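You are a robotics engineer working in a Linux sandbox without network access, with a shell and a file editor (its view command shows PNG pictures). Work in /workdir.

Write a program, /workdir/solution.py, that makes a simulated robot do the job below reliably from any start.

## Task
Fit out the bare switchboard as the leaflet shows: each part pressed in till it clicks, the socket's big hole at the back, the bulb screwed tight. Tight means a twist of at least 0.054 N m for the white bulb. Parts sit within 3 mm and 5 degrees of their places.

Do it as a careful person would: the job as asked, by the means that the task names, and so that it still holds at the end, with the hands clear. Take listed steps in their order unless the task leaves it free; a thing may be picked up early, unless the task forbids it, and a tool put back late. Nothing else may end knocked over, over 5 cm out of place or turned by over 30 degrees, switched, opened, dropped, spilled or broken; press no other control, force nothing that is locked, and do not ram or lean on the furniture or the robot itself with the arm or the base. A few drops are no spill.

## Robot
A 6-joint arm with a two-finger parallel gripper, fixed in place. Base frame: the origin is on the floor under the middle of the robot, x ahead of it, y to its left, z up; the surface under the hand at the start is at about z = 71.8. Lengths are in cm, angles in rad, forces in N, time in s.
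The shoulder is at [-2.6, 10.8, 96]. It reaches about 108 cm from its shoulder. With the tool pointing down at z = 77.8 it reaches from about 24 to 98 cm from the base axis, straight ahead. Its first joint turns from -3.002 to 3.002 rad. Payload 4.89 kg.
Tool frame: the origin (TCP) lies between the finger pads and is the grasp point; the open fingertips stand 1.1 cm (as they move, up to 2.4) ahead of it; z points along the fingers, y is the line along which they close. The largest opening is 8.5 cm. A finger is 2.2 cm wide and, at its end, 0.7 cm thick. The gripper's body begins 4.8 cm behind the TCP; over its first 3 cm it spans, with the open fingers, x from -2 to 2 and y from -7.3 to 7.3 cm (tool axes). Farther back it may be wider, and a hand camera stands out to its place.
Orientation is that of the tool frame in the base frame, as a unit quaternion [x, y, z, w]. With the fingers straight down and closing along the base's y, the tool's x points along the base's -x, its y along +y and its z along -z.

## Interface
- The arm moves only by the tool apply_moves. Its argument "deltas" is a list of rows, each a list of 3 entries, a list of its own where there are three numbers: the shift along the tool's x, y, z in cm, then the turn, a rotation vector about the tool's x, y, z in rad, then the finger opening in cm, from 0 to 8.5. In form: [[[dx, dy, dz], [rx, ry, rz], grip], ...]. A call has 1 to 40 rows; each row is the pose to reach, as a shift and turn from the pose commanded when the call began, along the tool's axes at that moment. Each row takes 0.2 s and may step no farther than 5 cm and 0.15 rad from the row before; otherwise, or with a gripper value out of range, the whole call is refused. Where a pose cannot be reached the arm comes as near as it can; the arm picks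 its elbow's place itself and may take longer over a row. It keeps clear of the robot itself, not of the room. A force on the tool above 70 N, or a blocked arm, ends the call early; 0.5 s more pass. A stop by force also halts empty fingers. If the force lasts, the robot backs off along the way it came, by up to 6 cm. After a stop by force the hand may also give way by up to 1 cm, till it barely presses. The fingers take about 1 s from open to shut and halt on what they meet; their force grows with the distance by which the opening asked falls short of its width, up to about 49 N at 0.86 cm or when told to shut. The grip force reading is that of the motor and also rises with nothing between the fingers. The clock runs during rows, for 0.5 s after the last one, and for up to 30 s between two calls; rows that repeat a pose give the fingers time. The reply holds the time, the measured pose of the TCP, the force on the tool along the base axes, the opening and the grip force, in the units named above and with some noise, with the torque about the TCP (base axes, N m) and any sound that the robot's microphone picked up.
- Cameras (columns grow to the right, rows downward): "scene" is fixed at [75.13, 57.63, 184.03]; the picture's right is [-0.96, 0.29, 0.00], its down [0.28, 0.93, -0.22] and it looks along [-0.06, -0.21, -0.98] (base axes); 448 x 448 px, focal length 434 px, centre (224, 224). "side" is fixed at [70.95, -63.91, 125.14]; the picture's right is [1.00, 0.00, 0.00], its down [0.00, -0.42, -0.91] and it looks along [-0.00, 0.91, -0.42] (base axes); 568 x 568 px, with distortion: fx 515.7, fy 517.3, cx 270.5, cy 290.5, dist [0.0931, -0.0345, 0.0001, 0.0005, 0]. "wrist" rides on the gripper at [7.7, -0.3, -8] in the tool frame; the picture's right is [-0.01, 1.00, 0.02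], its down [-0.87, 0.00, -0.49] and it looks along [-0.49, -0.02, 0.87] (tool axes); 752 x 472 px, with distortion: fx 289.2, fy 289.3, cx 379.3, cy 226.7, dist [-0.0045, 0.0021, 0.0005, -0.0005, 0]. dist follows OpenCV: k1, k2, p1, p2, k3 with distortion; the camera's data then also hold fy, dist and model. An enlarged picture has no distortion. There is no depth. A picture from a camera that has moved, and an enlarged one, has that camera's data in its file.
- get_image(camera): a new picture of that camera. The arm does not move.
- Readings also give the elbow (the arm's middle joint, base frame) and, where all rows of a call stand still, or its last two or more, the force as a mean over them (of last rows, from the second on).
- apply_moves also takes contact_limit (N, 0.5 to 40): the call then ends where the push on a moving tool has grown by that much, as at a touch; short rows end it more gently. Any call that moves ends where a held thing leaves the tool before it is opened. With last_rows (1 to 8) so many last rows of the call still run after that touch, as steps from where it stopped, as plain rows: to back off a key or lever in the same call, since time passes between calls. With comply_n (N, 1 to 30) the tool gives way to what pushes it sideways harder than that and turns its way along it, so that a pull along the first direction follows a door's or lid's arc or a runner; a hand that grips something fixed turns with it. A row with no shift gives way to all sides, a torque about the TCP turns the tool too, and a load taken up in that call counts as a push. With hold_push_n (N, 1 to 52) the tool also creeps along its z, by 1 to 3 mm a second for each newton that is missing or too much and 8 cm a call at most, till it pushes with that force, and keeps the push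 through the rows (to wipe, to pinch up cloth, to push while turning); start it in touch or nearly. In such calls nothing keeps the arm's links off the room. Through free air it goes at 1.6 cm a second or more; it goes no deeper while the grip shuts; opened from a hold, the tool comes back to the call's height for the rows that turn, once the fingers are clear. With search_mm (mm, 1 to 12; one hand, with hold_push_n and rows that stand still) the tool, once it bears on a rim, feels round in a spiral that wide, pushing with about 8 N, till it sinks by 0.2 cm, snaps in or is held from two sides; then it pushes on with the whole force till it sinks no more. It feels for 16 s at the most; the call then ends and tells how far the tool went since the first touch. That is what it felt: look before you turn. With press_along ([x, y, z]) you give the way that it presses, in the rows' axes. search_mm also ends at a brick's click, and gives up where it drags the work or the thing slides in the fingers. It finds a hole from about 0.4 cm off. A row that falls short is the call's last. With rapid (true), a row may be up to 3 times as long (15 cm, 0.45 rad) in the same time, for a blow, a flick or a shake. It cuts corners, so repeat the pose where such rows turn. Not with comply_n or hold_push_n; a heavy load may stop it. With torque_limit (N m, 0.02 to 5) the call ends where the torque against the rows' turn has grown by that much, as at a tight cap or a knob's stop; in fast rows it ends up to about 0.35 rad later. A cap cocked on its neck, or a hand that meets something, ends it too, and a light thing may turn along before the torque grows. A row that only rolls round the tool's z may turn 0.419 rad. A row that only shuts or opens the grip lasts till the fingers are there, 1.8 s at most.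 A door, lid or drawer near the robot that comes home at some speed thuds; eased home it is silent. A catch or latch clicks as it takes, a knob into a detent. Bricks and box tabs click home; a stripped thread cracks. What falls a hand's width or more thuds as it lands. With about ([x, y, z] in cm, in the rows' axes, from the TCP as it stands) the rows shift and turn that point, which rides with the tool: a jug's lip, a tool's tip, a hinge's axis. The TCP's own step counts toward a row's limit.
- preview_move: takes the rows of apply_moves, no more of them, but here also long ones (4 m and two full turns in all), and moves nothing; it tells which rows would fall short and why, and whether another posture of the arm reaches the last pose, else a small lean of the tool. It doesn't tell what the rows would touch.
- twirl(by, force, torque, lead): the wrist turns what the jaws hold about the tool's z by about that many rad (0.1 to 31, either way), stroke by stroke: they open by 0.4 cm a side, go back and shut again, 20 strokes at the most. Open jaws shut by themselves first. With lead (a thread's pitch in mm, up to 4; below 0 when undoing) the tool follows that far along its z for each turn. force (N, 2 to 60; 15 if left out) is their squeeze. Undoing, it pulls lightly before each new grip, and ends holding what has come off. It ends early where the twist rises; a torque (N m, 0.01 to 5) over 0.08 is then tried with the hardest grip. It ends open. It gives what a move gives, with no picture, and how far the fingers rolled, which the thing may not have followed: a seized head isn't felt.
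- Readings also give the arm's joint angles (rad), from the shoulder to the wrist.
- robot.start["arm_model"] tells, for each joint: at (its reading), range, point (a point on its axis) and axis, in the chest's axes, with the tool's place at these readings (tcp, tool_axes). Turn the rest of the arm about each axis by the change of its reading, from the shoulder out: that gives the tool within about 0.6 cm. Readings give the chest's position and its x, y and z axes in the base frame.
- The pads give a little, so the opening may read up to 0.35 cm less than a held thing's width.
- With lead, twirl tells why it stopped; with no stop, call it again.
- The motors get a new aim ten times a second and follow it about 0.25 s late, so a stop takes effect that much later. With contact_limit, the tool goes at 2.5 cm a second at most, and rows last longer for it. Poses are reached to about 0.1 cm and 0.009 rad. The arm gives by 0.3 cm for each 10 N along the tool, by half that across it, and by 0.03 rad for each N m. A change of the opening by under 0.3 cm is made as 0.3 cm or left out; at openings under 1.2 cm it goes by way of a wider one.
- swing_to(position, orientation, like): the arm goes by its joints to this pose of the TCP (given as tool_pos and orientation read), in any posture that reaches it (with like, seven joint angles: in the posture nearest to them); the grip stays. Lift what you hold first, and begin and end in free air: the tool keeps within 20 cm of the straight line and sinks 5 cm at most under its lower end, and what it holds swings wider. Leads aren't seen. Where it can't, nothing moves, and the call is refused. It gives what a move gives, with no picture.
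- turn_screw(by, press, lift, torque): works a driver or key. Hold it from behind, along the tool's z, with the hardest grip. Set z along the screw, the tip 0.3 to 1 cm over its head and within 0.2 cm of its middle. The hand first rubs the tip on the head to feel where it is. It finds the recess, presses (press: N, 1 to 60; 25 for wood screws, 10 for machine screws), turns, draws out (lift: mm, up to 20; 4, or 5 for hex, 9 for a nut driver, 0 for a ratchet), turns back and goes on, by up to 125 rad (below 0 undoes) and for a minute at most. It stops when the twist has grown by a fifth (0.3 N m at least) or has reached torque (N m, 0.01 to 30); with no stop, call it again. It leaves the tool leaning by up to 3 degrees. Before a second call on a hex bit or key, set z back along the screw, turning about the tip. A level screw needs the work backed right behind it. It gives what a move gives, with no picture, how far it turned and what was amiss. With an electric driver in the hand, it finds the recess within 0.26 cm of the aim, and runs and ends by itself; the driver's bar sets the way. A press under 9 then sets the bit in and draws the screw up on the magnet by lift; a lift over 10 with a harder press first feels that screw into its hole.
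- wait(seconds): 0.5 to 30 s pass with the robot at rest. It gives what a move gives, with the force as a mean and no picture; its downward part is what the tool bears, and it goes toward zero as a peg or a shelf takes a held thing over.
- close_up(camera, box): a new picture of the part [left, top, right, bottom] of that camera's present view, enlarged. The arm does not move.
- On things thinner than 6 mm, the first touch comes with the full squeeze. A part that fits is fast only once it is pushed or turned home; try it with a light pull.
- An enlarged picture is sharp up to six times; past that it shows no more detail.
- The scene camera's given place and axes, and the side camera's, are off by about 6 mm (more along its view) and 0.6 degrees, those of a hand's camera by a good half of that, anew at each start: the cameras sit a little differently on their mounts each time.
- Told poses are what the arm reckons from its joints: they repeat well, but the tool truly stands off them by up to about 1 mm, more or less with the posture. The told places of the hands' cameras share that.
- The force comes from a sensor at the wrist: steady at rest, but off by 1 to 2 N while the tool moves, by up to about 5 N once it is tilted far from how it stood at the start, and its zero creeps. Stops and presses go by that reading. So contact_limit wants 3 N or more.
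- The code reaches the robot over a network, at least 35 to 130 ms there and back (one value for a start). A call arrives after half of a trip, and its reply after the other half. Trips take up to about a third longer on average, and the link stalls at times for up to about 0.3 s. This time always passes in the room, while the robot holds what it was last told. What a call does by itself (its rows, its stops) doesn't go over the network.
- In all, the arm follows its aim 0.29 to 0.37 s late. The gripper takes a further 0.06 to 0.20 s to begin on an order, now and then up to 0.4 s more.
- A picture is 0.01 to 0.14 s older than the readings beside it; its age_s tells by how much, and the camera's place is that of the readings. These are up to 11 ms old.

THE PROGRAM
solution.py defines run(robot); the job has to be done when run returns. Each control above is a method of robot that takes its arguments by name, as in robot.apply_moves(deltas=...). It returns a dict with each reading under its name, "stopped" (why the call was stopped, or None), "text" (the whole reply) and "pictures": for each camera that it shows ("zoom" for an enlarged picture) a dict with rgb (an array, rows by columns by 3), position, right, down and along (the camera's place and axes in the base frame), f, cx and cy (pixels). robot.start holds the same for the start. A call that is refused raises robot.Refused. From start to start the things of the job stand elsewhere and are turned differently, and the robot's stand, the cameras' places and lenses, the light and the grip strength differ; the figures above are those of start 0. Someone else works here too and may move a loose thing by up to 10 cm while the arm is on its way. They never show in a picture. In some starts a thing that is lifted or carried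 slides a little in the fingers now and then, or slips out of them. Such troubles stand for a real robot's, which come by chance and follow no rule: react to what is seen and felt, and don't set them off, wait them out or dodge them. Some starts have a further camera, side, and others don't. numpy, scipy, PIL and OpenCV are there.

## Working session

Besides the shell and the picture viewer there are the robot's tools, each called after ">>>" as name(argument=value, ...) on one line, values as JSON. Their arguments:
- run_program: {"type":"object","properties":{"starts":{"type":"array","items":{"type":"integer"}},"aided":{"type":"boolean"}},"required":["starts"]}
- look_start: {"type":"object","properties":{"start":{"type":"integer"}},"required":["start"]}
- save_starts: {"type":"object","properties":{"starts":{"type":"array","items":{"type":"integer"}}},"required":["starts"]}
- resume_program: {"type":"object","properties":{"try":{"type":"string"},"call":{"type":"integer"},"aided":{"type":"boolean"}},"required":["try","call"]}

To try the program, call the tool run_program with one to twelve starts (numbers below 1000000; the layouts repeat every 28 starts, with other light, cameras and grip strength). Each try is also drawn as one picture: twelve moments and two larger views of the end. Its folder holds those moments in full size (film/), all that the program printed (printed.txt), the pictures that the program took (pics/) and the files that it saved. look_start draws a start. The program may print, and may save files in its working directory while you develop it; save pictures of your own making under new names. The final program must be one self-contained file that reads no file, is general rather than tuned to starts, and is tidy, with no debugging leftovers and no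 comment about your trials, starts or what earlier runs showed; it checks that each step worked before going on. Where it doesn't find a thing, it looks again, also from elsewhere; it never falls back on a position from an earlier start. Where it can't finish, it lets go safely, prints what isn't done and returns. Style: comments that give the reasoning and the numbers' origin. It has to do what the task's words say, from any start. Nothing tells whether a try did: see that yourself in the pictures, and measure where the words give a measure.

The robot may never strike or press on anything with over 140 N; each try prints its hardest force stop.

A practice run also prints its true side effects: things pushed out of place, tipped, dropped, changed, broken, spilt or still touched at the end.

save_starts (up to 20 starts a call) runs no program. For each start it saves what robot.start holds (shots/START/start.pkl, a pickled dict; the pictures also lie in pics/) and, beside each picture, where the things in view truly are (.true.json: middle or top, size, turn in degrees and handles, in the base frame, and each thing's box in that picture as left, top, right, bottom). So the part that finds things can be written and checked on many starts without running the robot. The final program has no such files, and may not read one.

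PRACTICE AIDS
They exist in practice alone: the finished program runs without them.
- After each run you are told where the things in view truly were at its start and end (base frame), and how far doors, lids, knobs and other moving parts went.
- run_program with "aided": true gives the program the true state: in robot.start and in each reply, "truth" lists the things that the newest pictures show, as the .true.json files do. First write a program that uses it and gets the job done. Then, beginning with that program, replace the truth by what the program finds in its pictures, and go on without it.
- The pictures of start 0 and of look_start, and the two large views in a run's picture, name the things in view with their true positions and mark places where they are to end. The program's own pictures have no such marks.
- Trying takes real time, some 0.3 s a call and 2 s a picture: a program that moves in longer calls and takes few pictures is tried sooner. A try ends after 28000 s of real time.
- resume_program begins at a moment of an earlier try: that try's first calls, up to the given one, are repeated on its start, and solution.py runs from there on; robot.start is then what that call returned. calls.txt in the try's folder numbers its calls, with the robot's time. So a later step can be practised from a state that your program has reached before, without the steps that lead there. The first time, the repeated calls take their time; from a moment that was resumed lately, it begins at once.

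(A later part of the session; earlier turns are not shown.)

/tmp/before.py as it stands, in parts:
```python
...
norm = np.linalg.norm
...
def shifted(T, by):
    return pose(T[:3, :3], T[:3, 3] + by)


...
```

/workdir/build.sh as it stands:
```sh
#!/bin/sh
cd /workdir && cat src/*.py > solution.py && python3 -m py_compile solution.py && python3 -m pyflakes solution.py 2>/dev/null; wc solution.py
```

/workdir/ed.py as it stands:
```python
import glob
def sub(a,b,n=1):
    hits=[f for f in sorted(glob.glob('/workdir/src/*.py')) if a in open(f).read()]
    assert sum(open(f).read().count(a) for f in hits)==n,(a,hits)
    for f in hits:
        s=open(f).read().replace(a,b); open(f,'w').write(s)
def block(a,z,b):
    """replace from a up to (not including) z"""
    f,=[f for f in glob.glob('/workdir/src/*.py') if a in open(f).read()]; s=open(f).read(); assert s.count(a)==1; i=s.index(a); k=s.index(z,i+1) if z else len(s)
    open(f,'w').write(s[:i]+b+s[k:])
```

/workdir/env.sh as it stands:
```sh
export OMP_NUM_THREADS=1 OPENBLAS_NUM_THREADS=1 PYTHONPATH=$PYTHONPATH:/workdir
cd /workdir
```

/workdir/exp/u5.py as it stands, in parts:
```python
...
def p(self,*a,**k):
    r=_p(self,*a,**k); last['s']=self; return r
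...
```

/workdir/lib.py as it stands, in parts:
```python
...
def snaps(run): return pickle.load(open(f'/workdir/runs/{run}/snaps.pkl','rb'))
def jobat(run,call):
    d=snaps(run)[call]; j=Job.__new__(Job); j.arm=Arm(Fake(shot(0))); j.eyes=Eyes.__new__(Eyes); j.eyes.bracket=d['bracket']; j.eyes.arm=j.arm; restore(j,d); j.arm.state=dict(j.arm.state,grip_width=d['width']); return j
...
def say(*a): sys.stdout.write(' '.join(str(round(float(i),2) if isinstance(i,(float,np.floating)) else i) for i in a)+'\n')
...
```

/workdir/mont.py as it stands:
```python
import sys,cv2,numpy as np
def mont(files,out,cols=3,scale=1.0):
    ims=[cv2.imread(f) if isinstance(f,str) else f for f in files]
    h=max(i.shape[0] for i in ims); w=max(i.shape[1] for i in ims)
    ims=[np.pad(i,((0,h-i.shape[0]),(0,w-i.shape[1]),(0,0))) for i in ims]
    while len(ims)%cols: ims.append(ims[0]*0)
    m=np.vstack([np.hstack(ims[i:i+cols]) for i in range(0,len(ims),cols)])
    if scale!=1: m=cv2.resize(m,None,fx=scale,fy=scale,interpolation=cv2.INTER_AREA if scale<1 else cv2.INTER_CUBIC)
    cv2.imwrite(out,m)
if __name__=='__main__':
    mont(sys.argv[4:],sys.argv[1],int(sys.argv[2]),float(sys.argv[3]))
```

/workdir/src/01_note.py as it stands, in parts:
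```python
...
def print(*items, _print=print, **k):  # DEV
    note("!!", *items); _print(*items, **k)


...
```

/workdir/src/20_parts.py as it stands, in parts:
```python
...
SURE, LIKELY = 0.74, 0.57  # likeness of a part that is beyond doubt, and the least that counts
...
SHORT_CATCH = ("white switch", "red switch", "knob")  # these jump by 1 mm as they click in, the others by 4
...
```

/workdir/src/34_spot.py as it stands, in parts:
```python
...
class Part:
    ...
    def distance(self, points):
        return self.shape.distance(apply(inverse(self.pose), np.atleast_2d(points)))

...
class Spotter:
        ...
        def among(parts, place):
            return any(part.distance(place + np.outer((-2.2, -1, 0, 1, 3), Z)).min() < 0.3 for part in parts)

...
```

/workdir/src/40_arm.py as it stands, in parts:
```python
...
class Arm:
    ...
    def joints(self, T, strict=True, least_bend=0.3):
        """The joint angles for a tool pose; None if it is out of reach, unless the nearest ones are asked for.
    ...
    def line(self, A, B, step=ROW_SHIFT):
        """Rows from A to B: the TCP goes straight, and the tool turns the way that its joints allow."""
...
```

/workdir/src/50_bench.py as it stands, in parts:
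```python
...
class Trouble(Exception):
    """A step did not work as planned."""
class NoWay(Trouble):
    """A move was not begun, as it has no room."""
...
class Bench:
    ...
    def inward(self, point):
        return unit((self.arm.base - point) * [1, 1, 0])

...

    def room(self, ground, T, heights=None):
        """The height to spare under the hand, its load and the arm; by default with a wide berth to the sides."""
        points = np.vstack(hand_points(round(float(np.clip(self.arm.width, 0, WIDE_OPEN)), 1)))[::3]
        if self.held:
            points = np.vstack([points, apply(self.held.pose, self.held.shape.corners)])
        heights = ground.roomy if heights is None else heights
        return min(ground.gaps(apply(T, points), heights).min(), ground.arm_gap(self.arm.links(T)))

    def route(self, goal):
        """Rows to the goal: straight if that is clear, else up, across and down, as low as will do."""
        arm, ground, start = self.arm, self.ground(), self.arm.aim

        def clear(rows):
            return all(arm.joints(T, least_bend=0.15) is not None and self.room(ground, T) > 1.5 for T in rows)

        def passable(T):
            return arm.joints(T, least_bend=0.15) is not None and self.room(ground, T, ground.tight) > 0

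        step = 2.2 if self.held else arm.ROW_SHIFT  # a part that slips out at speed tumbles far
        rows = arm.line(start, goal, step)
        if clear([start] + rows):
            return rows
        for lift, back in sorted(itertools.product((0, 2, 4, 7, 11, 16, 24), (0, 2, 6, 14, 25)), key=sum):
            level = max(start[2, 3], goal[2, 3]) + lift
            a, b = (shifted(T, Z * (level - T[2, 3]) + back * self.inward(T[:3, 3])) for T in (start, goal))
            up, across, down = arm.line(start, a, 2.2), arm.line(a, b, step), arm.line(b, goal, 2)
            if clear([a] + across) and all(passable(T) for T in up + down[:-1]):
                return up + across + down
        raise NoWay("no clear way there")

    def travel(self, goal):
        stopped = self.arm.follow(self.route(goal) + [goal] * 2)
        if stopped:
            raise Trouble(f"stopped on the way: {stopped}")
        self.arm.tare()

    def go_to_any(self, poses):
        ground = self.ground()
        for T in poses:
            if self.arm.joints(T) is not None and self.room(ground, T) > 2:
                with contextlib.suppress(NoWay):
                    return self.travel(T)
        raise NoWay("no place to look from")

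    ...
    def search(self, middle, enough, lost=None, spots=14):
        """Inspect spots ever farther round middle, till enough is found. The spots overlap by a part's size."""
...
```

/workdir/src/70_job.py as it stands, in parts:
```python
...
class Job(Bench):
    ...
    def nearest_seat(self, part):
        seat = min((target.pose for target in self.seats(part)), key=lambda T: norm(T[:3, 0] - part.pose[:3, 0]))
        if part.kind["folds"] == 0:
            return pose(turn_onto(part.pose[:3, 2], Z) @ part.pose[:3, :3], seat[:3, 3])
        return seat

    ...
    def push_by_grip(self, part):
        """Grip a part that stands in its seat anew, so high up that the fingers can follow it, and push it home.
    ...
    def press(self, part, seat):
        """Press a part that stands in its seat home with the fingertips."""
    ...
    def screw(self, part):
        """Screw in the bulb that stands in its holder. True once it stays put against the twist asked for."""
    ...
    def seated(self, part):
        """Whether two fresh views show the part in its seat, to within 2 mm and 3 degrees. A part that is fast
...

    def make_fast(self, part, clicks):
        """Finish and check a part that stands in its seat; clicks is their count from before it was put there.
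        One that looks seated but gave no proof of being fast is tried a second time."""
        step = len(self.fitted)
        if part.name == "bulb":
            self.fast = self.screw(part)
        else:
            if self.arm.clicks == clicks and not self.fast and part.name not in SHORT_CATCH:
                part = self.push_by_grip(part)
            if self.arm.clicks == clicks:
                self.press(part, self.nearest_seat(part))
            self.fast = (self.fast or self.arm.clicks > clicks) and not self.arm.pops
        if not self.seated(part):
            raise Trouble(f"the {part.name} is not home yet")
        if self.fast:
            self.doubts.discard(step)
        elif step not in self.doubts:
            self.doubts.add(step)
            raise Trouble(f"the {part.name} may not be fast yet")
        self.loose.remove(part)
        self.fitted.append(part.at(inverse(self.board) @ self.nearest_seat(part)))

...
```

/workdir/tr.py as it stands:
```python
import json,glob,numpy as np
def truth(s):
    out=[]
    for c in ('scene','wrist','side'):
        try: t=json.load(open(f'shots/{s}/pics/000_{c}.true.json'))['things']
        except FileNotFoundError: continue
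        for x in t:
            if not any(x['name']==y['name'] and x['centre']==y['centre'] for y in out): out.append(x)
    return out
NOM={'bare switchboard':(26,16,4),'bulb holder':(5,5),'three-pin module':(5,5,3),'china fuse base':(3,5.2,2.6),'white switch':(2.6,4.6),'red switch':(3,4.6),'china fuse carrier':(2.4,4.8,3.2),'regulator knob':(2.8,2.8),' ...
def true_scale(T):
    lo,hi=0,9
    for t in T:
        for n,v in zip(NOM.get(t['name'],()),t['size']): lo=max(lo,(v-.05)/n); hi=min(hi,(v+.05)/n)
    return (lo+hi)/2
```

```bash
cd /workdir; . ./env.sh; cat > exp/u6.py <<'E'
import glob,re,collections,numpy as np
T=collections.defaultdict(list); extra=[]
for d in sorted(glob.glob('runs/02[234]_start*')+glob.glob('runs/017_start*')):
    name=None; L=[l.rstrip() for l in open(d+'/log.txt')]
    for i,l in enumerate(L):
        w=l.split()
        if len(w)<2: continue
        if w[1]=='==': name=' '.join(w[2:-2])
        if w[1]=='seen':
            s=eval(re.search(r'\[.*\]',l).group(0))
            if name and ' plan ' in L[i+1]: T[name].append(max(x[1] for x in s if x[0]==name))
            for n in set(x[0] for x in s):
                if sum(x[0]==n for x in s)>(2 if n=='white switch' else 1): extra.append((d[5:],w[0],[x for x in s if x[0]==n]))
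for n,v in T.items(): print(n,len(v),sorted(v)[:6],np.median(v))
for e in extra: print(e)
E
python3 exp/u6.py
```

```text
bulb holder 48 [0.62, 0.82, 0.84, 0.84, 0.86, 0.86] 0.92
socket 48 [0.75, 0.83, 0.83, 0.86, 0.87, 0.88] 0.94
fuse base 47 [0.74, 0.77, 0.77, 0.81, 0.82, 0.85] 0.93
pilot lamp 103 [0.69, 0.74, 0.74, 0.74, 0.76, 0.77] 0.89
white switch 91 [0.64, 0.74, 0.75, 0.75, 0.77, 0.79] 0.89
regulator 46 [0.71, 0.78, 0.79, 0.82, 0.85, 0.85] 0.91
red switch 46 [0.73, 0.75, 0.8, 0.82, 0.82, 0.83] 0.89
fuse carrier 74 [0.69, 0.73, 0.73, 0.73, 0.73, 0.74] 0.85
knob 47 [0.79, 0.8, 0.83, 0.83, 0.84, 0.84] 0.94
adaptor 52 [0.79, 0.84, 0.85, 0.86, 0.87, 0.88] 0.96
bulb 54 [0.81, 0.81, 0.84, 0.84, 0.84, 0.86] 0.925
('024_start254', '36', [('knob', 0.92, 0), ('knob', 0.61, 0)])
('024_start258', '269', [('white switch', 0.86, 0), ('white switch', 0.91, 0), ('white switch', 0.94, 0)])
```

```bash
cd /workdir; . ./env.sh; python3 - <<'E'
from ed import *
block('''            if part: self.dev =''','''                found.append(part)''','''            # Eggshells resemble the bulb, and fitted parts resemble loose ones, so these cases need more proof.
            if (part and part.score > LIKELY + 0.08 * (part.name == "bulb" or among(known, place))
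                    and all(other.distance(part.middle) > 0 for other in found)
                    and all(norm(other.middle - part.middle) > 1.2 for other in known)):
''')
E
./lg 024_start258 "== white switch" 42 150 | tail -26; python3 - <<'E'
from lib import *
for c in (265,270,274):
    j=jobat('024_start258',c); say(c,[(p.name,p.middle) for p in j.loose if 'switch' in p.name])
E
```

```text
236 stop: stopped in row 5: it sank and bears again, or is held from two sides
236 search 0.41 [-0.04 -0.02] stopped in row 5: it sank and bears again, or is held from two sides
245 board 0.84 [-0.02 -0.02 0. ]
245 last look 0.84 [-0.06 0.01 -0.09]
248 push 20 0.24 [-2. -1.21 18.66] None
249 heard: snap 422.3
249 push 28 0.13 [-4.32 -3.2 27.01] None
251 pressed 3.9 3.96
259 board 0.8 [ 0.03 -0. 0. ]
259 seated 0.89 [ 0.01 -0. 0.11] [0. 0. 0.]
259 == white switch 435.9 66.05
259 !! Looking for the white switch.
261 board 0.95 [-0.01 -0. 0. ]
265 seen [(red switch, 0.89, 0), (adaptor, 0.97, 0), (regulator, 0.91, 0), (bulb, 0.94, 0)] 3
269 seen [(knob, 0.95, 0), (white switch, 0.86, 0), (white switch, 0.91, 0), (white switch, 0.94, 0)] 3
273 seen [(red switch, 0.85, 0)] 3
277 seen [(red switch, 0.86, 0), (white switch, 0.83, 0)] 3
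277 plan True 1.04 [0. 0.] 2.82 4.02
279 last look 0.95 [-0.02 0.04 -0. ]
282 grip 2.82 2.81 45.4 [ 0.21 -0.6 0.25]
283 weight -0.93
285 held 0.79 0.79 [-0.02 0.01 -0. ] [-0. -0. -0.]
287 held 0.69 0.69 [0. 0. 0.] [ 0. -0. -0.]
288 board 0.9 [-0.02 0.04 0.01]
291 touch 0.34 [-0.01 -0.03] 0.07
300 board 0.85 [ 0.04 -0.01 0. ]
265 [('red switch', array([56.09, 61.76, 74.7 ]))]
270 [('white switch', array([50.18, 56.86, 74.71])), ('white switch', array([55.96, 61.58, 74.66])), ('white switch', array([42.37, 74.81, 74.61]))]
274 [('red switch', array([56.07, 61.75, 74.72])), ('white switch', array([50.18, 56.86, 74.71])), ('white switch', array([42.37, 74.81, 74.61]))]
```

```bash
cd /workdir; . ./env.sh; python3 - <<'E'
from ed import *
sub("all(norm(other.middle - part.middle) > 1.2 for other in known)","all(other.distance(part.middle + 0.8 * Z) > 0.2 for other in known)")
E
sed -i 's/, \[(c\[:2\].*in f\]//' exp/u5.py
python3 exp/u5.py 0 024_start254 024_start256 > /tmp/a0 2>&1 & python3 exp/u5.py 1 024_start257 024_start260 > /tmp/a1 2>&1; wait; cat /tmp/a0 /tmp/a1 | sed 's/array//g; s/  */ /g' | grep -v 'absent.*\[\] '; cat src/60_plan.py
```

```text
([('adaptor', 0.79, ([8.31, 3.51, 1.42]))], 27)
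024_start254 present fuse carrier [('fuse carrier', 0.74, ([-2.01, 3.39, 0.36]))] 10
024_start254 present knob [('knob', 0.95, ([ 1.49, -4. , 1.01]))] 7
024_start254 present adaptor [('adaptor', 0.91, ([8.49, 3.43, 0.24]))] 19
024_start254 present bulb [('bulb', 0.89, ([-8.51, 3.38, 1.18]))] 9
024_start256 present fuse carrier [('fuse carrier', 0.67, ([-1.99, 3.37, 0.33]))] 16
024_start256 present knob [('knob', 0.79, ([ 1.43, -3.91, 0.86]))] 5
024_start256 present adaptor [('adaptor', 0.75, ([8.52, 3.66, 0.1 ]))] 20
024_start256 present bulb [('bulb', 0.77, ([-8.5 , 3.34, 1.14]))] 8
024_start257 present fuse carrier [('fuse carrier', 0.72, ([-2.01, 3.4 , 0.27]))] 12
024_start257 present knob [('knob', 0.88, ([ 1.48, -3.96, 0.96]))] 7
024_start257 present adaptor [('adaptor', 0.94, ([8.5 , 3.42, 0.22]))] 30
024_start257 present bulb [('bulb', 0.9, ([-8.54, 3.41, 1.15]))] 9
024_start260 present fuse carrier [('fuse carrier', 0.69, ([-2.02, 3.4 , 0.26]))] 19
024_start260 present knob [('knob', 0.91, ([ 1.5 , -4. , 1.06]))] 7
024_start260 present adaptor [('adaptor', 0.95, ([8.51, 3.41, 0.22]))] 25
024_start260 present bulb [('bulb', 0.94, ([-8.49, 3.4 , 1.17]))] 8
# ------------------------------------------------------------------ choosing grasps


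Grasp = collections.namedtuple("Grasp", "pose width cost")  # the tool's pose in the part's frame
Target = collections.namedtuple("Target", "pose cost slack")  # a pose for the part; how far short of it will do
Plan = collections.namedtuple("Plan", "cost frame grasp opening target")  # frame: the part's pose that the grasp is for


@functools.lru_cache(None)
def grasps(name, scale):
    """All ways to grip a part: each pair of faces, pitched about the closing axis, at many places on the pads.
    A grasp costs less the more of the faces it covers, and the farther the part may slide without leaving the pads."""
    kind, shape, found = KINDS[name], part_shape(name, scale), []
    for rank, (axis, width, middle, size) in enumerate(kind["grips"]):
        width, y = width * scale, Y if axis is None else axis
        up = X if y is Z else Z
        square = np.column_stack([np.cross(up, y), y, -up])
        face = grid(np.linspace(-0.5, 0.5, 21), [0], np.linspace(-0.5, 0.5, 21)) * [size[0], 0, size[1]] * scale
        hand = np.vstack(hand_points(round(width + 0.2, 1)))
        hand = hand[norm(hand, axis=1) < 8]
        for pitch, aside, depth in grid(np.radians(range(-180, 180, 6)), (0, 0.4, -0.4, 0.7, -0.7),
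                                        (-0.3, 0, 0.2, 0.3, 0.4, 0.6, 0.8, 1.1)):
            pads = face @ turn(Y * pitch) + [aside, 0, -depth]  # the faces, from the middle of the fingertips
            inside = np.minimum(PAD_WIDTH / 2 - abs(pads[:, 0]), -pads[:, 2])
            if inside.max() < 0.45:
                continue
            held = face[inside > 0]
            cost = (1 - min(1, norm(np.ptp(held, axis=0) * [0.4, 0, 1]) / 1.4) + 0.6 * abs(held[:, 0].mean())
                    + 3 * (PAD_WIDTH / 2 - inside.max()) + 0.3 * abs(aside) + 0.15 * rank)
            for flip in (0,) if axis is None else (0, np.pi):
                T = (pose(square @ turn(Z * flip) @ turn(Y * pitch), middle * scale)
                     @ pose(place=(-aside, 0, depth - tip_reach(width))))
                if shape.distance(apply(T, hand)).min() > 0.03:
                    found.append(Grasp(T, width, cost))
    return found


@functools.lru_cache(None)
def flanks(name):
    """The part's axes that point up when it lies still on a side: the middle of its bulk is then over a face."""
    shape = part_shape(name, 1.0)
    hulls = [ConvexHull(corners) for corners in shape.solids]
    middle = np.average([(hull.min_bound + hull.max_bound) / 2 for hull in hulls], 0, [hull.volume for hull in hulls])
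    planes = np.unique(ConvexHull(shape.corners).equations.round(4), axis=0)
    depths = -planes @ np.r_[middle, 1]
    ups = []
    for i in np.argsort(depths):
        down = planes[i, :3]
        feet = middle + depths[i] * down + np.outer((-0.06, 0.06), unit(Z - down[2] * down))
        if abs(down[2]) < 0.6 and (feet @ planes[:, :3].T + planes[:, 3]).max() < 0.002:
            ways = [-down] if KINDS[name]["folds"] else [side * norm(down[:2]) * X - down[2] * Z for side in (1, -1)]
            ups += [way for way in ways if all(way @ up < 0.8 for up in ups)]
    return ups


def frames(part):
    """The part's pose; for a round part, that turned about its axis in steps from where its y is level."""
    if part.kind["folds"]:
        return [part.pose]
    z = part.pose[:3, 2]
    y = unit(np.cross(z, Z if abs(z[2]) < 0.99 else X))
    R = np.column_stack([np.cross(y, z), y, z])
    return [pose(R @ turn(Z * spin), part.pose[:3, 3]) for spin in np.radians(range(0, 360, 15))]


def lean(T):
    """How far a tool pose is from pointing straight down."""
    return np.arccos(np.clip(-T[..., 2, 2], -1, 1))


class Planner:
    """Weighs grasps and targets against the arm's reach and the things in the way. margin is the room
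    that the hand has to spare as it grips; closing, if given, is the way along which the fingers are to close."""

    MOST_LEAN = 1.4

    def __init__(self, arm, ground, margin=0.0, closing=None):
        self.arm, self.ground, self.margin, self.closing = arm, ground, margin, closing

    def strain(self, T):
        """The cost of a posture; infinite unless the arm can also come down to it from 4 cm above."""
        q = self.arm.joints(T)
        if (q is None or self.arm.joints(shifted(T, 4 * Z), least_bend=0.2) is None
                or self.ground.arm_gap(self.arm.links(T)) < 0):
            return np.inf
        return 0.08 * q[6] ** 2 + 8 * max(0, abs(q[6]) - 2.75) + 2 * max(0, 0.5 - q[3])

    def pick(self, T, width):
        """(cost, opening) for gripping with the tool at T: the wider the fingers can open, the better."""
        if self.ground.hand_gap(T, width) >= self.margin:
            for cost, more in ((0, 1.6), (0.25, 1.0), (1.0, 0.5)):
                if all(self.ground.hand_gap(T, width + share * more) >= self.margin for share in (1, 0.5)):
                    return cost + self.strain(T), width + max(0.4, 0.75 * more)
        return np.inf, None

    def place(self, hold, width, targets, lean_cost, worst=np.inf):
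        """The (cost, target) that suits best for a part gripped with the tool at hold in its frame."""
        best = worst, None
        tools = np.reshape([target.pose for target in targets], (-1, 4, 4)) @ hold
        least = np.where(lean(tools) < self.MOST_LEAN,
                         [target.cost for target in targets] + lean_cost * lean(tools), np.inf)
        for i in np.argsort(least):
            if least[i] >= best[0]:
                break
            short = -min(self.ground.hand_gap(tools[i], width + more) for more in (0, 0.7))
            if short <= targets[i].slack:
                cost = least[i] + self.strain(tools[i]) + (0.5 + 0.5 * short if short > 0 else 0)
                best = min(best, (cost, targets[i]), key=lambda item: item[0])
        return best if best[1] else (np.inf, None)

    def plans(self, part, poses, targets, lean_cost, worst, within=0.0):
        """For each of these poses of the part, the best Plan to bring it to one of the targets; but only those
        within so much of the cheapest. The likeliest grasps are weighed first, so that most need not be."""
        if not (poses and targets):
            return []
        options, best, placings = grasps(part.name, part.scale), {}, {}
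        fingers = np.array([grasp.pose[:3, 2] for grasp in options])
        leans = np.arccos(np.clip(-np.array(poses)[:, 2, :3] @ fingers.T, -1, 1))
        first = np.where(leans < self.MOST_LEAN, [grasp.cost for grasp in options] + leans * (0.5 + leans), np.inf)
        if self.closing is not None:
            closings = np.array(poses)[:, :3, :3] @ np.array([grasp.pose[:3, 1] for grasp in options]).T
            first[abs(self.closing @ closings) < 0.7] = np.inf
        leans = np.arccos(np.clip(-fingers @ np.array([target.pose[2, :3] for target in targets]).T, -1, 1))
        then = np.where(leans < self.MOST_LEAN, [target.cost for target in targets] + lean_cost * leans, np.inf).min(1)
        pairs = np.argwhere(first + then < worst)
        for k, i in pairs[np.argsort((first + then)[tuple(pairs.T)])]:
            grasp, bound = options[i], min(worst, best[k].cost if k in best else worst) - first[k, i] - 0.05
            if then[i] < bound:
                cost, opening = self.pick(poses[k] @ grasp.pose, grasp.width)
                if cost + then[i] < bound and i not in placings:
                    then[i], placings[i] = self.place(grasp.pose, grasp.width, targets, lean_cost, worst - first[k, i])
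                if cost + then[i] < bound:
                    best[k] = Plan(first[k, i] + cost + then[i], poses[k], grasp, opening, placings[i])
                    worst = min(worst, best[k].cost + within)
        return sorted((plan for plan in best.values() if plan.cost <= worst), key=lambda plan: plan.cost)

    def plan(self, part, targets, lean_cost, worst=12.0):
        """The best Plan to bring a part from where it is to one of the targets, or None."""
        return next(iter(self.plans(part, frames(part), targets, lean_cost, worst)), None)
```

```bash
cd /workdir; . ./env.sh; cat > exp/u7.py <<'E'
from lib import *
run='024_start259'
j=jobat(run,152); S=snaps(run); j.arm.state=S[152]['reply']; j.arm.aim=j.arm.pose
part=[p for p in j.loose if p.name=='socket'][0]
def travel(goal):
    arm,ground,start=j.arm,j.ground(),j.arm.aim
    say('goal',goal[:3,3],arm.joints(goal),j.room(ground,goal,ground.tight),j.room(ground,goal),'start',start[:3,3],arm.joints(start),j.room(ground,start), arm.width)
    for lift, back in sorted(itertools.product((0, 7, 16), (0, 6, 14, 25)), key=sum):
        level = max(start[2, 3], goal[2, 3]) + lift
        a, b = (shifted(T, Z * (level - T[2, 3]) + back * j.inward(T[:3, 3])) for T in (start, goal))
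        up, across, down = arm.line(start, a, 2.2), arm.line(a, b), arm.line(b, goal, 2)
        ok=lambda r:all(arm.joints(T, least_bend=0.15) is not None for T in r)
        say(lift,back,ok(up),ok(across),ok(down),min(j.room(ground,T) for T in across),min(j.room(ground,T,ground.tight) for T in down))
    raise SystemExit
j.travel=travel
j.press(part,j.nearest_seat(part))
E
python3 exp/u7.py; sed -n 130,160p src/20_parts.py
```

```text
def tip_reach(opening):
    """How far the fingertips stand ahead of the TCP: each pad swings on a link 5.75 cm long."""
    return np.sqrt(5.75 ** 2 - (opening / 2 - 0.57) ** 2) - 3.32


def hand_boxes(opening):
    """Boxes (low corner, high corner) round the hand in the tool frame, read off side views of it.
    The first four are the fingers."""
    y, tip = opening / 2, tip_reach(opening)
    paired = [(1.1, y, y + PAD_THICKNESS, tip - PAD_LENGTH, tip), (0.75, y + 0.7, y + 1.4, tip - 4.3, tip - 0.55),
              (1.45, y + 0.1, y + 1.8, tip - 5.3, tip - 3.7), (1.95, y, y + 3.4, -6, tip - 4.3),
              (1.95, 0, 7.3, -10, -4.8), (1.3, y + 1.5, min(7.5, y + 4.8), -5, tip - 5.5)]
    boxes = [[(-x, *ends[:1], z0), (x, *ends[1:], z1)]
             for x, y0, y1, z0, z1 in paired for ends in ((y0, y1), (-y1, -y0))]
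    return np.array(boxes + [[(-3.9, -3.9, -29), (3.9, 3.9, -10)], [(-5.5, -1.5, -12.2), (-3, 1.5, -8.1)],
                             [(3, -2.1, -12.8), (10.2, 2.1, -7.4)]])


@functools.lru_cache(None)
def hand_points(opening):
    """Points all over the fingers, and points all over the rest of the hand."""
    def skin(low, high, spacing):
        points = grid(*[np.linspace(a, b, int((b - a) / spacing) + 2) for a, b in zip(low, high)])
        return points[((points == low) | (points == high)).any(1)]
    boxes = hand_boxes(opening)
    return np.vstack([skin(*b, 0.4) for b in boxes[:4]]), np.vstack([skin(*b, 1.3) for b in boxes[4:]])

Traceback (most recent call last):
  File "/workdir/exp/u7.py", line 3, in <module>
    j=jobat(run,152); S=snaps(run); j.arm.state=S[152]['reply']; j.arm.aim=j.arm.pose
                                                                           ^^^^^^^^^^
  File "/workdir/src/40_arm.py", line 26, in pose
    return pose(Rotation.from_quat(self.state["orientation"]).as_matrix(), self.state["tool_pos"])
                                   ~~~~~~~~~~^^^^^^^^^^^^^^^
KeyError: 'orientation'
```

```bash
cd /workdir; . ./env.sh; sed -i "s/S\[152\]/S[151]/" exp/u7.py; python3 exp/u7.py
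```

```text
goal [87.37 37.38 84.62] [0.28 1.19 0.   0.46 1.65 1.57 0.26] 6.99 -11.48 start [87.44 44.24 86.87] [ 0.35  1.23  0.    0.34  1.67  1.56 -0.08] 7.45 8.51
0 0 True True True -9.23 6.99
0 6 True True True -8.27 -9.05
7 0 False False True -2.23 6.99
7 6 True True True -1.27 -7.2
0 14 True True True 9.13 -9.4
16 0 False False False 6.77 6.99
7 14 True True True 16.13 -8.59
16 6 True True True 7.73 -4.21
0 25 True True True 13.33 -9.51
16 14 True True True 25.13 -7.51
7 25 True True True 20.33 -9.02
16 25 True True True 29.33 -8.47
```

```bash
cd /workdir; . ./env.sh; python3 - <<'E'
from ed import *
block('''    def route(self, goal):''','''    def travel(self, goal):''','''    def route(self, goal):
        """Rows to the goal: straight if that is clear, else up, across and down, as low as will do.
        Where there is no room for a wide berth, the rows are short, so that they cut no corners."""
        arm, ground, start = self.arm, self.ground(), self.arm.aim

        def clear(rows, heights, spare):
            return all(arm.joints(T, least_bend=0.15) is not None and self.room(ground, T, heights) > spare
                       for T in rows)

        brisk = 2.2 if self.held else arm.ROW_SHIFT  # a part that slips out at speed tumbles far
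        for heights, step in ((ground.roomy, brisk), (ground.wide, 1.0)):
            rows = arm.line(start, goal, step)
            if clear([start] + rows, heights, 1.5):
                return rows
            for lift, back in sorted(itertools.product((0, 2, 4, 7, 11, 16, 24), (0, 2, 6, 14, 25)), key=sum):
                level = max(start[2, 3], goal[2, 3]) + lift
                a, b = (shifted(T, Z * (level - T[2, 3]) + back * self.inward(T[:3, 3])) for T in (start, goal))
                up, across, down = arm.line(start, a, 2.2), arm.line(a, b, step), arm.line(b, goal, 2)
                if clear([a] + across, heights, 1.5) and clear(up + down[:-1], ground.tight, 0):
                    return up + across + down
        raise NoWay("no clear way there")

''')
sub('''    def room(self, ground, T, heights=None):
        """The height to spare under the hand, its load and the arm; by default with a wide berth to the sides."""''','''    def room(self, ground, T, heights):
        """The height to spare under the hand, its load and the arm."""''')
sub('''        heights = ground.roomy if heights is None else heights
''','')
sub("self.room(ground, T) > 2","self.room(ground, T, ground.roomy) > 2")
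block('''    def make_fast(self, part, clicks):''','''        if self.fast:
            self.doubts.discard''','''    def drive_home(self, part, clicks):
        """Screw or press a part in, unless it has clicked since the count of clicks given. Returns the part."""
        arm = self.arm
        if part.name == "bulb":
            self.fast = self.screw(part)
            return part
        if arm.clicks == clicks and not self.fast and part.name not in SHORT_CATCH:
            part = self.push_by_grip(part)
        if arm.clicks == clicks:
            self.press(part, self.nearest_seat(part))
        self.fast = (self.fast or arm.clicks > clicks) and not arm.pops
        return part

    def make_fast(self, part, clicks):
        """Finish and check a part that stands in its seat; clicks is their count from before it was put there.
        One that looks seated but gave no proof of being fast is tried a second time."""
        step = len(self.fitted)
        if not (self.fast and self.seated(part)):  # a mishap may have cut short no more than the check
            part = self.drive_home(part, clicks)
            if not self.seated(part):
                raise Trouble(f"the {part.name} is not home yet")
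''')
E
grep -n "self.room\|\.room(" src/*.py; cat > exp/u7.py <<'E'
from lib import *
run='024_start259'
j=jobat(run,152); S=snaps(run); j.arm.state=S[151]['reply']; j.arm.aim=j.arm.pose
part=[p for p in j.loose if p.name=='socket'][0]
def travel(goal):
    t=time.time(); say(len(j.route(goal)),time.time()-t); raise SystemExit
j.travel=travel
j.press(part,j.nearest_seat(part))
E
python3 exp/u7.py; python3 audit.py 024 | cut -c1-220 | head -70
```

```text
src/45_ground.py:21:        self.roomy = cv2.dilate(self.wide, np.ones((19, 19)))  # by over 2 cm, as fast moves cut corners
src/50_bench.py:77:            return all(arm.joints(T, least_bend=0.15) is not None and self.room(ground, T, heights) > spare
src/50_bench.py:102:            if self.arm.joints(T) is not None and self.room(ground, T, ground.roomy) > 2:
024_start240 snaps 111111111110 F 36 search 010010011000 off [0.07 0.08 0.12] minsc 0.75 twirl ['9.23T', '0.02T'] [] cpu 93.31
024_start251 snaps 111111111110 F 36 search 000000000000 off [0.06 0.06 0.13] minsc 0.74 twirl ['10.0?', '0.65T', '0.0T'] [] cpu 99.5
024_start253 snaps 111111111110 F 36 search 000011001000 off [0.03 0.03 0.15] minsc 0.84 twirl ['7.96T', '0.02T'] [] cpu 88.96
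024_start254 snaps 111111111110 F 36 search 000110000000 off [0.02 0.02 0.15] minsc 0.73 twirl ['8.13T', '0.02T'] [] cpu 95.2
024_start255 snaps 111111111110 F 36 search 000000010000 off [0.03 0.05 0.11] minsc 0.71 twirl ['7.89T', '0.0T'] [] cpu 110.73
024_start256 snaps 111111111110 F 28 search 000000000000 off [0.12 0.2  0.12] minsc 0.67 twirl ['10.0?', '0.02T'] [] cpu 98.33
024_start257 snaps 111111111110 F 32 search 000000000000 off [0.03 0.04 0.1 ] minsc 0.72 twirl ['7.94T', '0.02T'] [] cpu 78.24
024_start258 snaps 111111111110 F 36 search 011010001010 off [0.04 0.03 0.18] minsc 0.85 twirl ['9.18T', '0.0T'] [] cpu 139.82
024_start259 snaps 11 F 32 search 00 off [0.01 0.01 0.  ] minsc 0 twirl [] [] cpu 141.32
024_start260 snaps 111111111110 F 36 search 000101101000 off [0.02 0.03 0.07] minsc 0.69 twirl ['7.47T', '0.0T'] [] cpu 116.64
024_start261 snaps 111111111110 F 40 search 000000000000 off [0.1  0.03 0.18] minsc 0.64 twirl ['10.0?', '0.33T', '0.0T'] [] cpu 99.16
024_start269 snaps 11111111110 F 32 search 00000010102 off [0.05 0.07 0.16] minsc 0 twirl [] [] cpu 905.22Traceback (most recent call last):
  File "/workdir/exp/u7.py", line 8, in <module>
    j.press(part,j.nearest_seat(part))
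    ~~~~~~~^^^^^^^^^^^^^^^^^^^^^^^^^^^
  File "/workdir/src/70_job.py", line 340, in press
    home = self.over_seat(part, seat, z * self.scale, opening * self.scale, axis, leans=(0, 0.15, -0.15))
  File "/workdir/src/70_job.py", line 332, in over_seat
    self.travel(shifted(T, 4 * Z))
    ~~~~~~~~~~~^^^^^^^^^^^^^^^^^^^
  File "/workdir/exp/u7.py", line 6, in travel
    t=time.time(); say(len(j.route(goal)),time.time()-t); raise SystemExit
                           ~~~~~~~^^^^^^
  File "/workdir/src/50_bench.py", line 91, in route
    raise NoWay("no clear way there")
lib.NoWay: no clear way there
```

```bash
cd /workdir; . ./env.sh; python3 - <<'E'
from ed import *
sub("((ground.roomy, brisk), (ground.wide, 1.0))","((ground.roomy, brisk), (ground.wide, 1.5), (ground.tight, 0.8))")
E
python3 exp/u7.py; ./build.sh; python3 lint.py; awk 'length>120' solution.py | grep -v "note(\|DEV" | head
```

```text
10 0.6
  2302  15247 123733 solution.py
unused ['_', '__getattr__', 'dev']
                Tap.snaps[Tap.n] = dict({a: b for a, b in j.__dict__.items() if a not in ("arm", "eyes") and not callable(b)}, clutter=list(j.clutter), loose=[P(p) for p in j.loose],
                                        fitted=[P(p) for p in j.fitted], held=P(j.held), mount=j.eyes.mount, cast=j.eyes.cast, bracket=j.eyes.bracket, opening=j.arm.opening,
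                                        reply={a: b for a, b in o.items() if a != "pictures"}, call=(name, k), width=j.arm.width)
    Tap.log.append(f"{Tap.n} " + " ".join(str(round(float(i), 2) if isinstance(i, (float, np.floating)) else i) for i in items))
```

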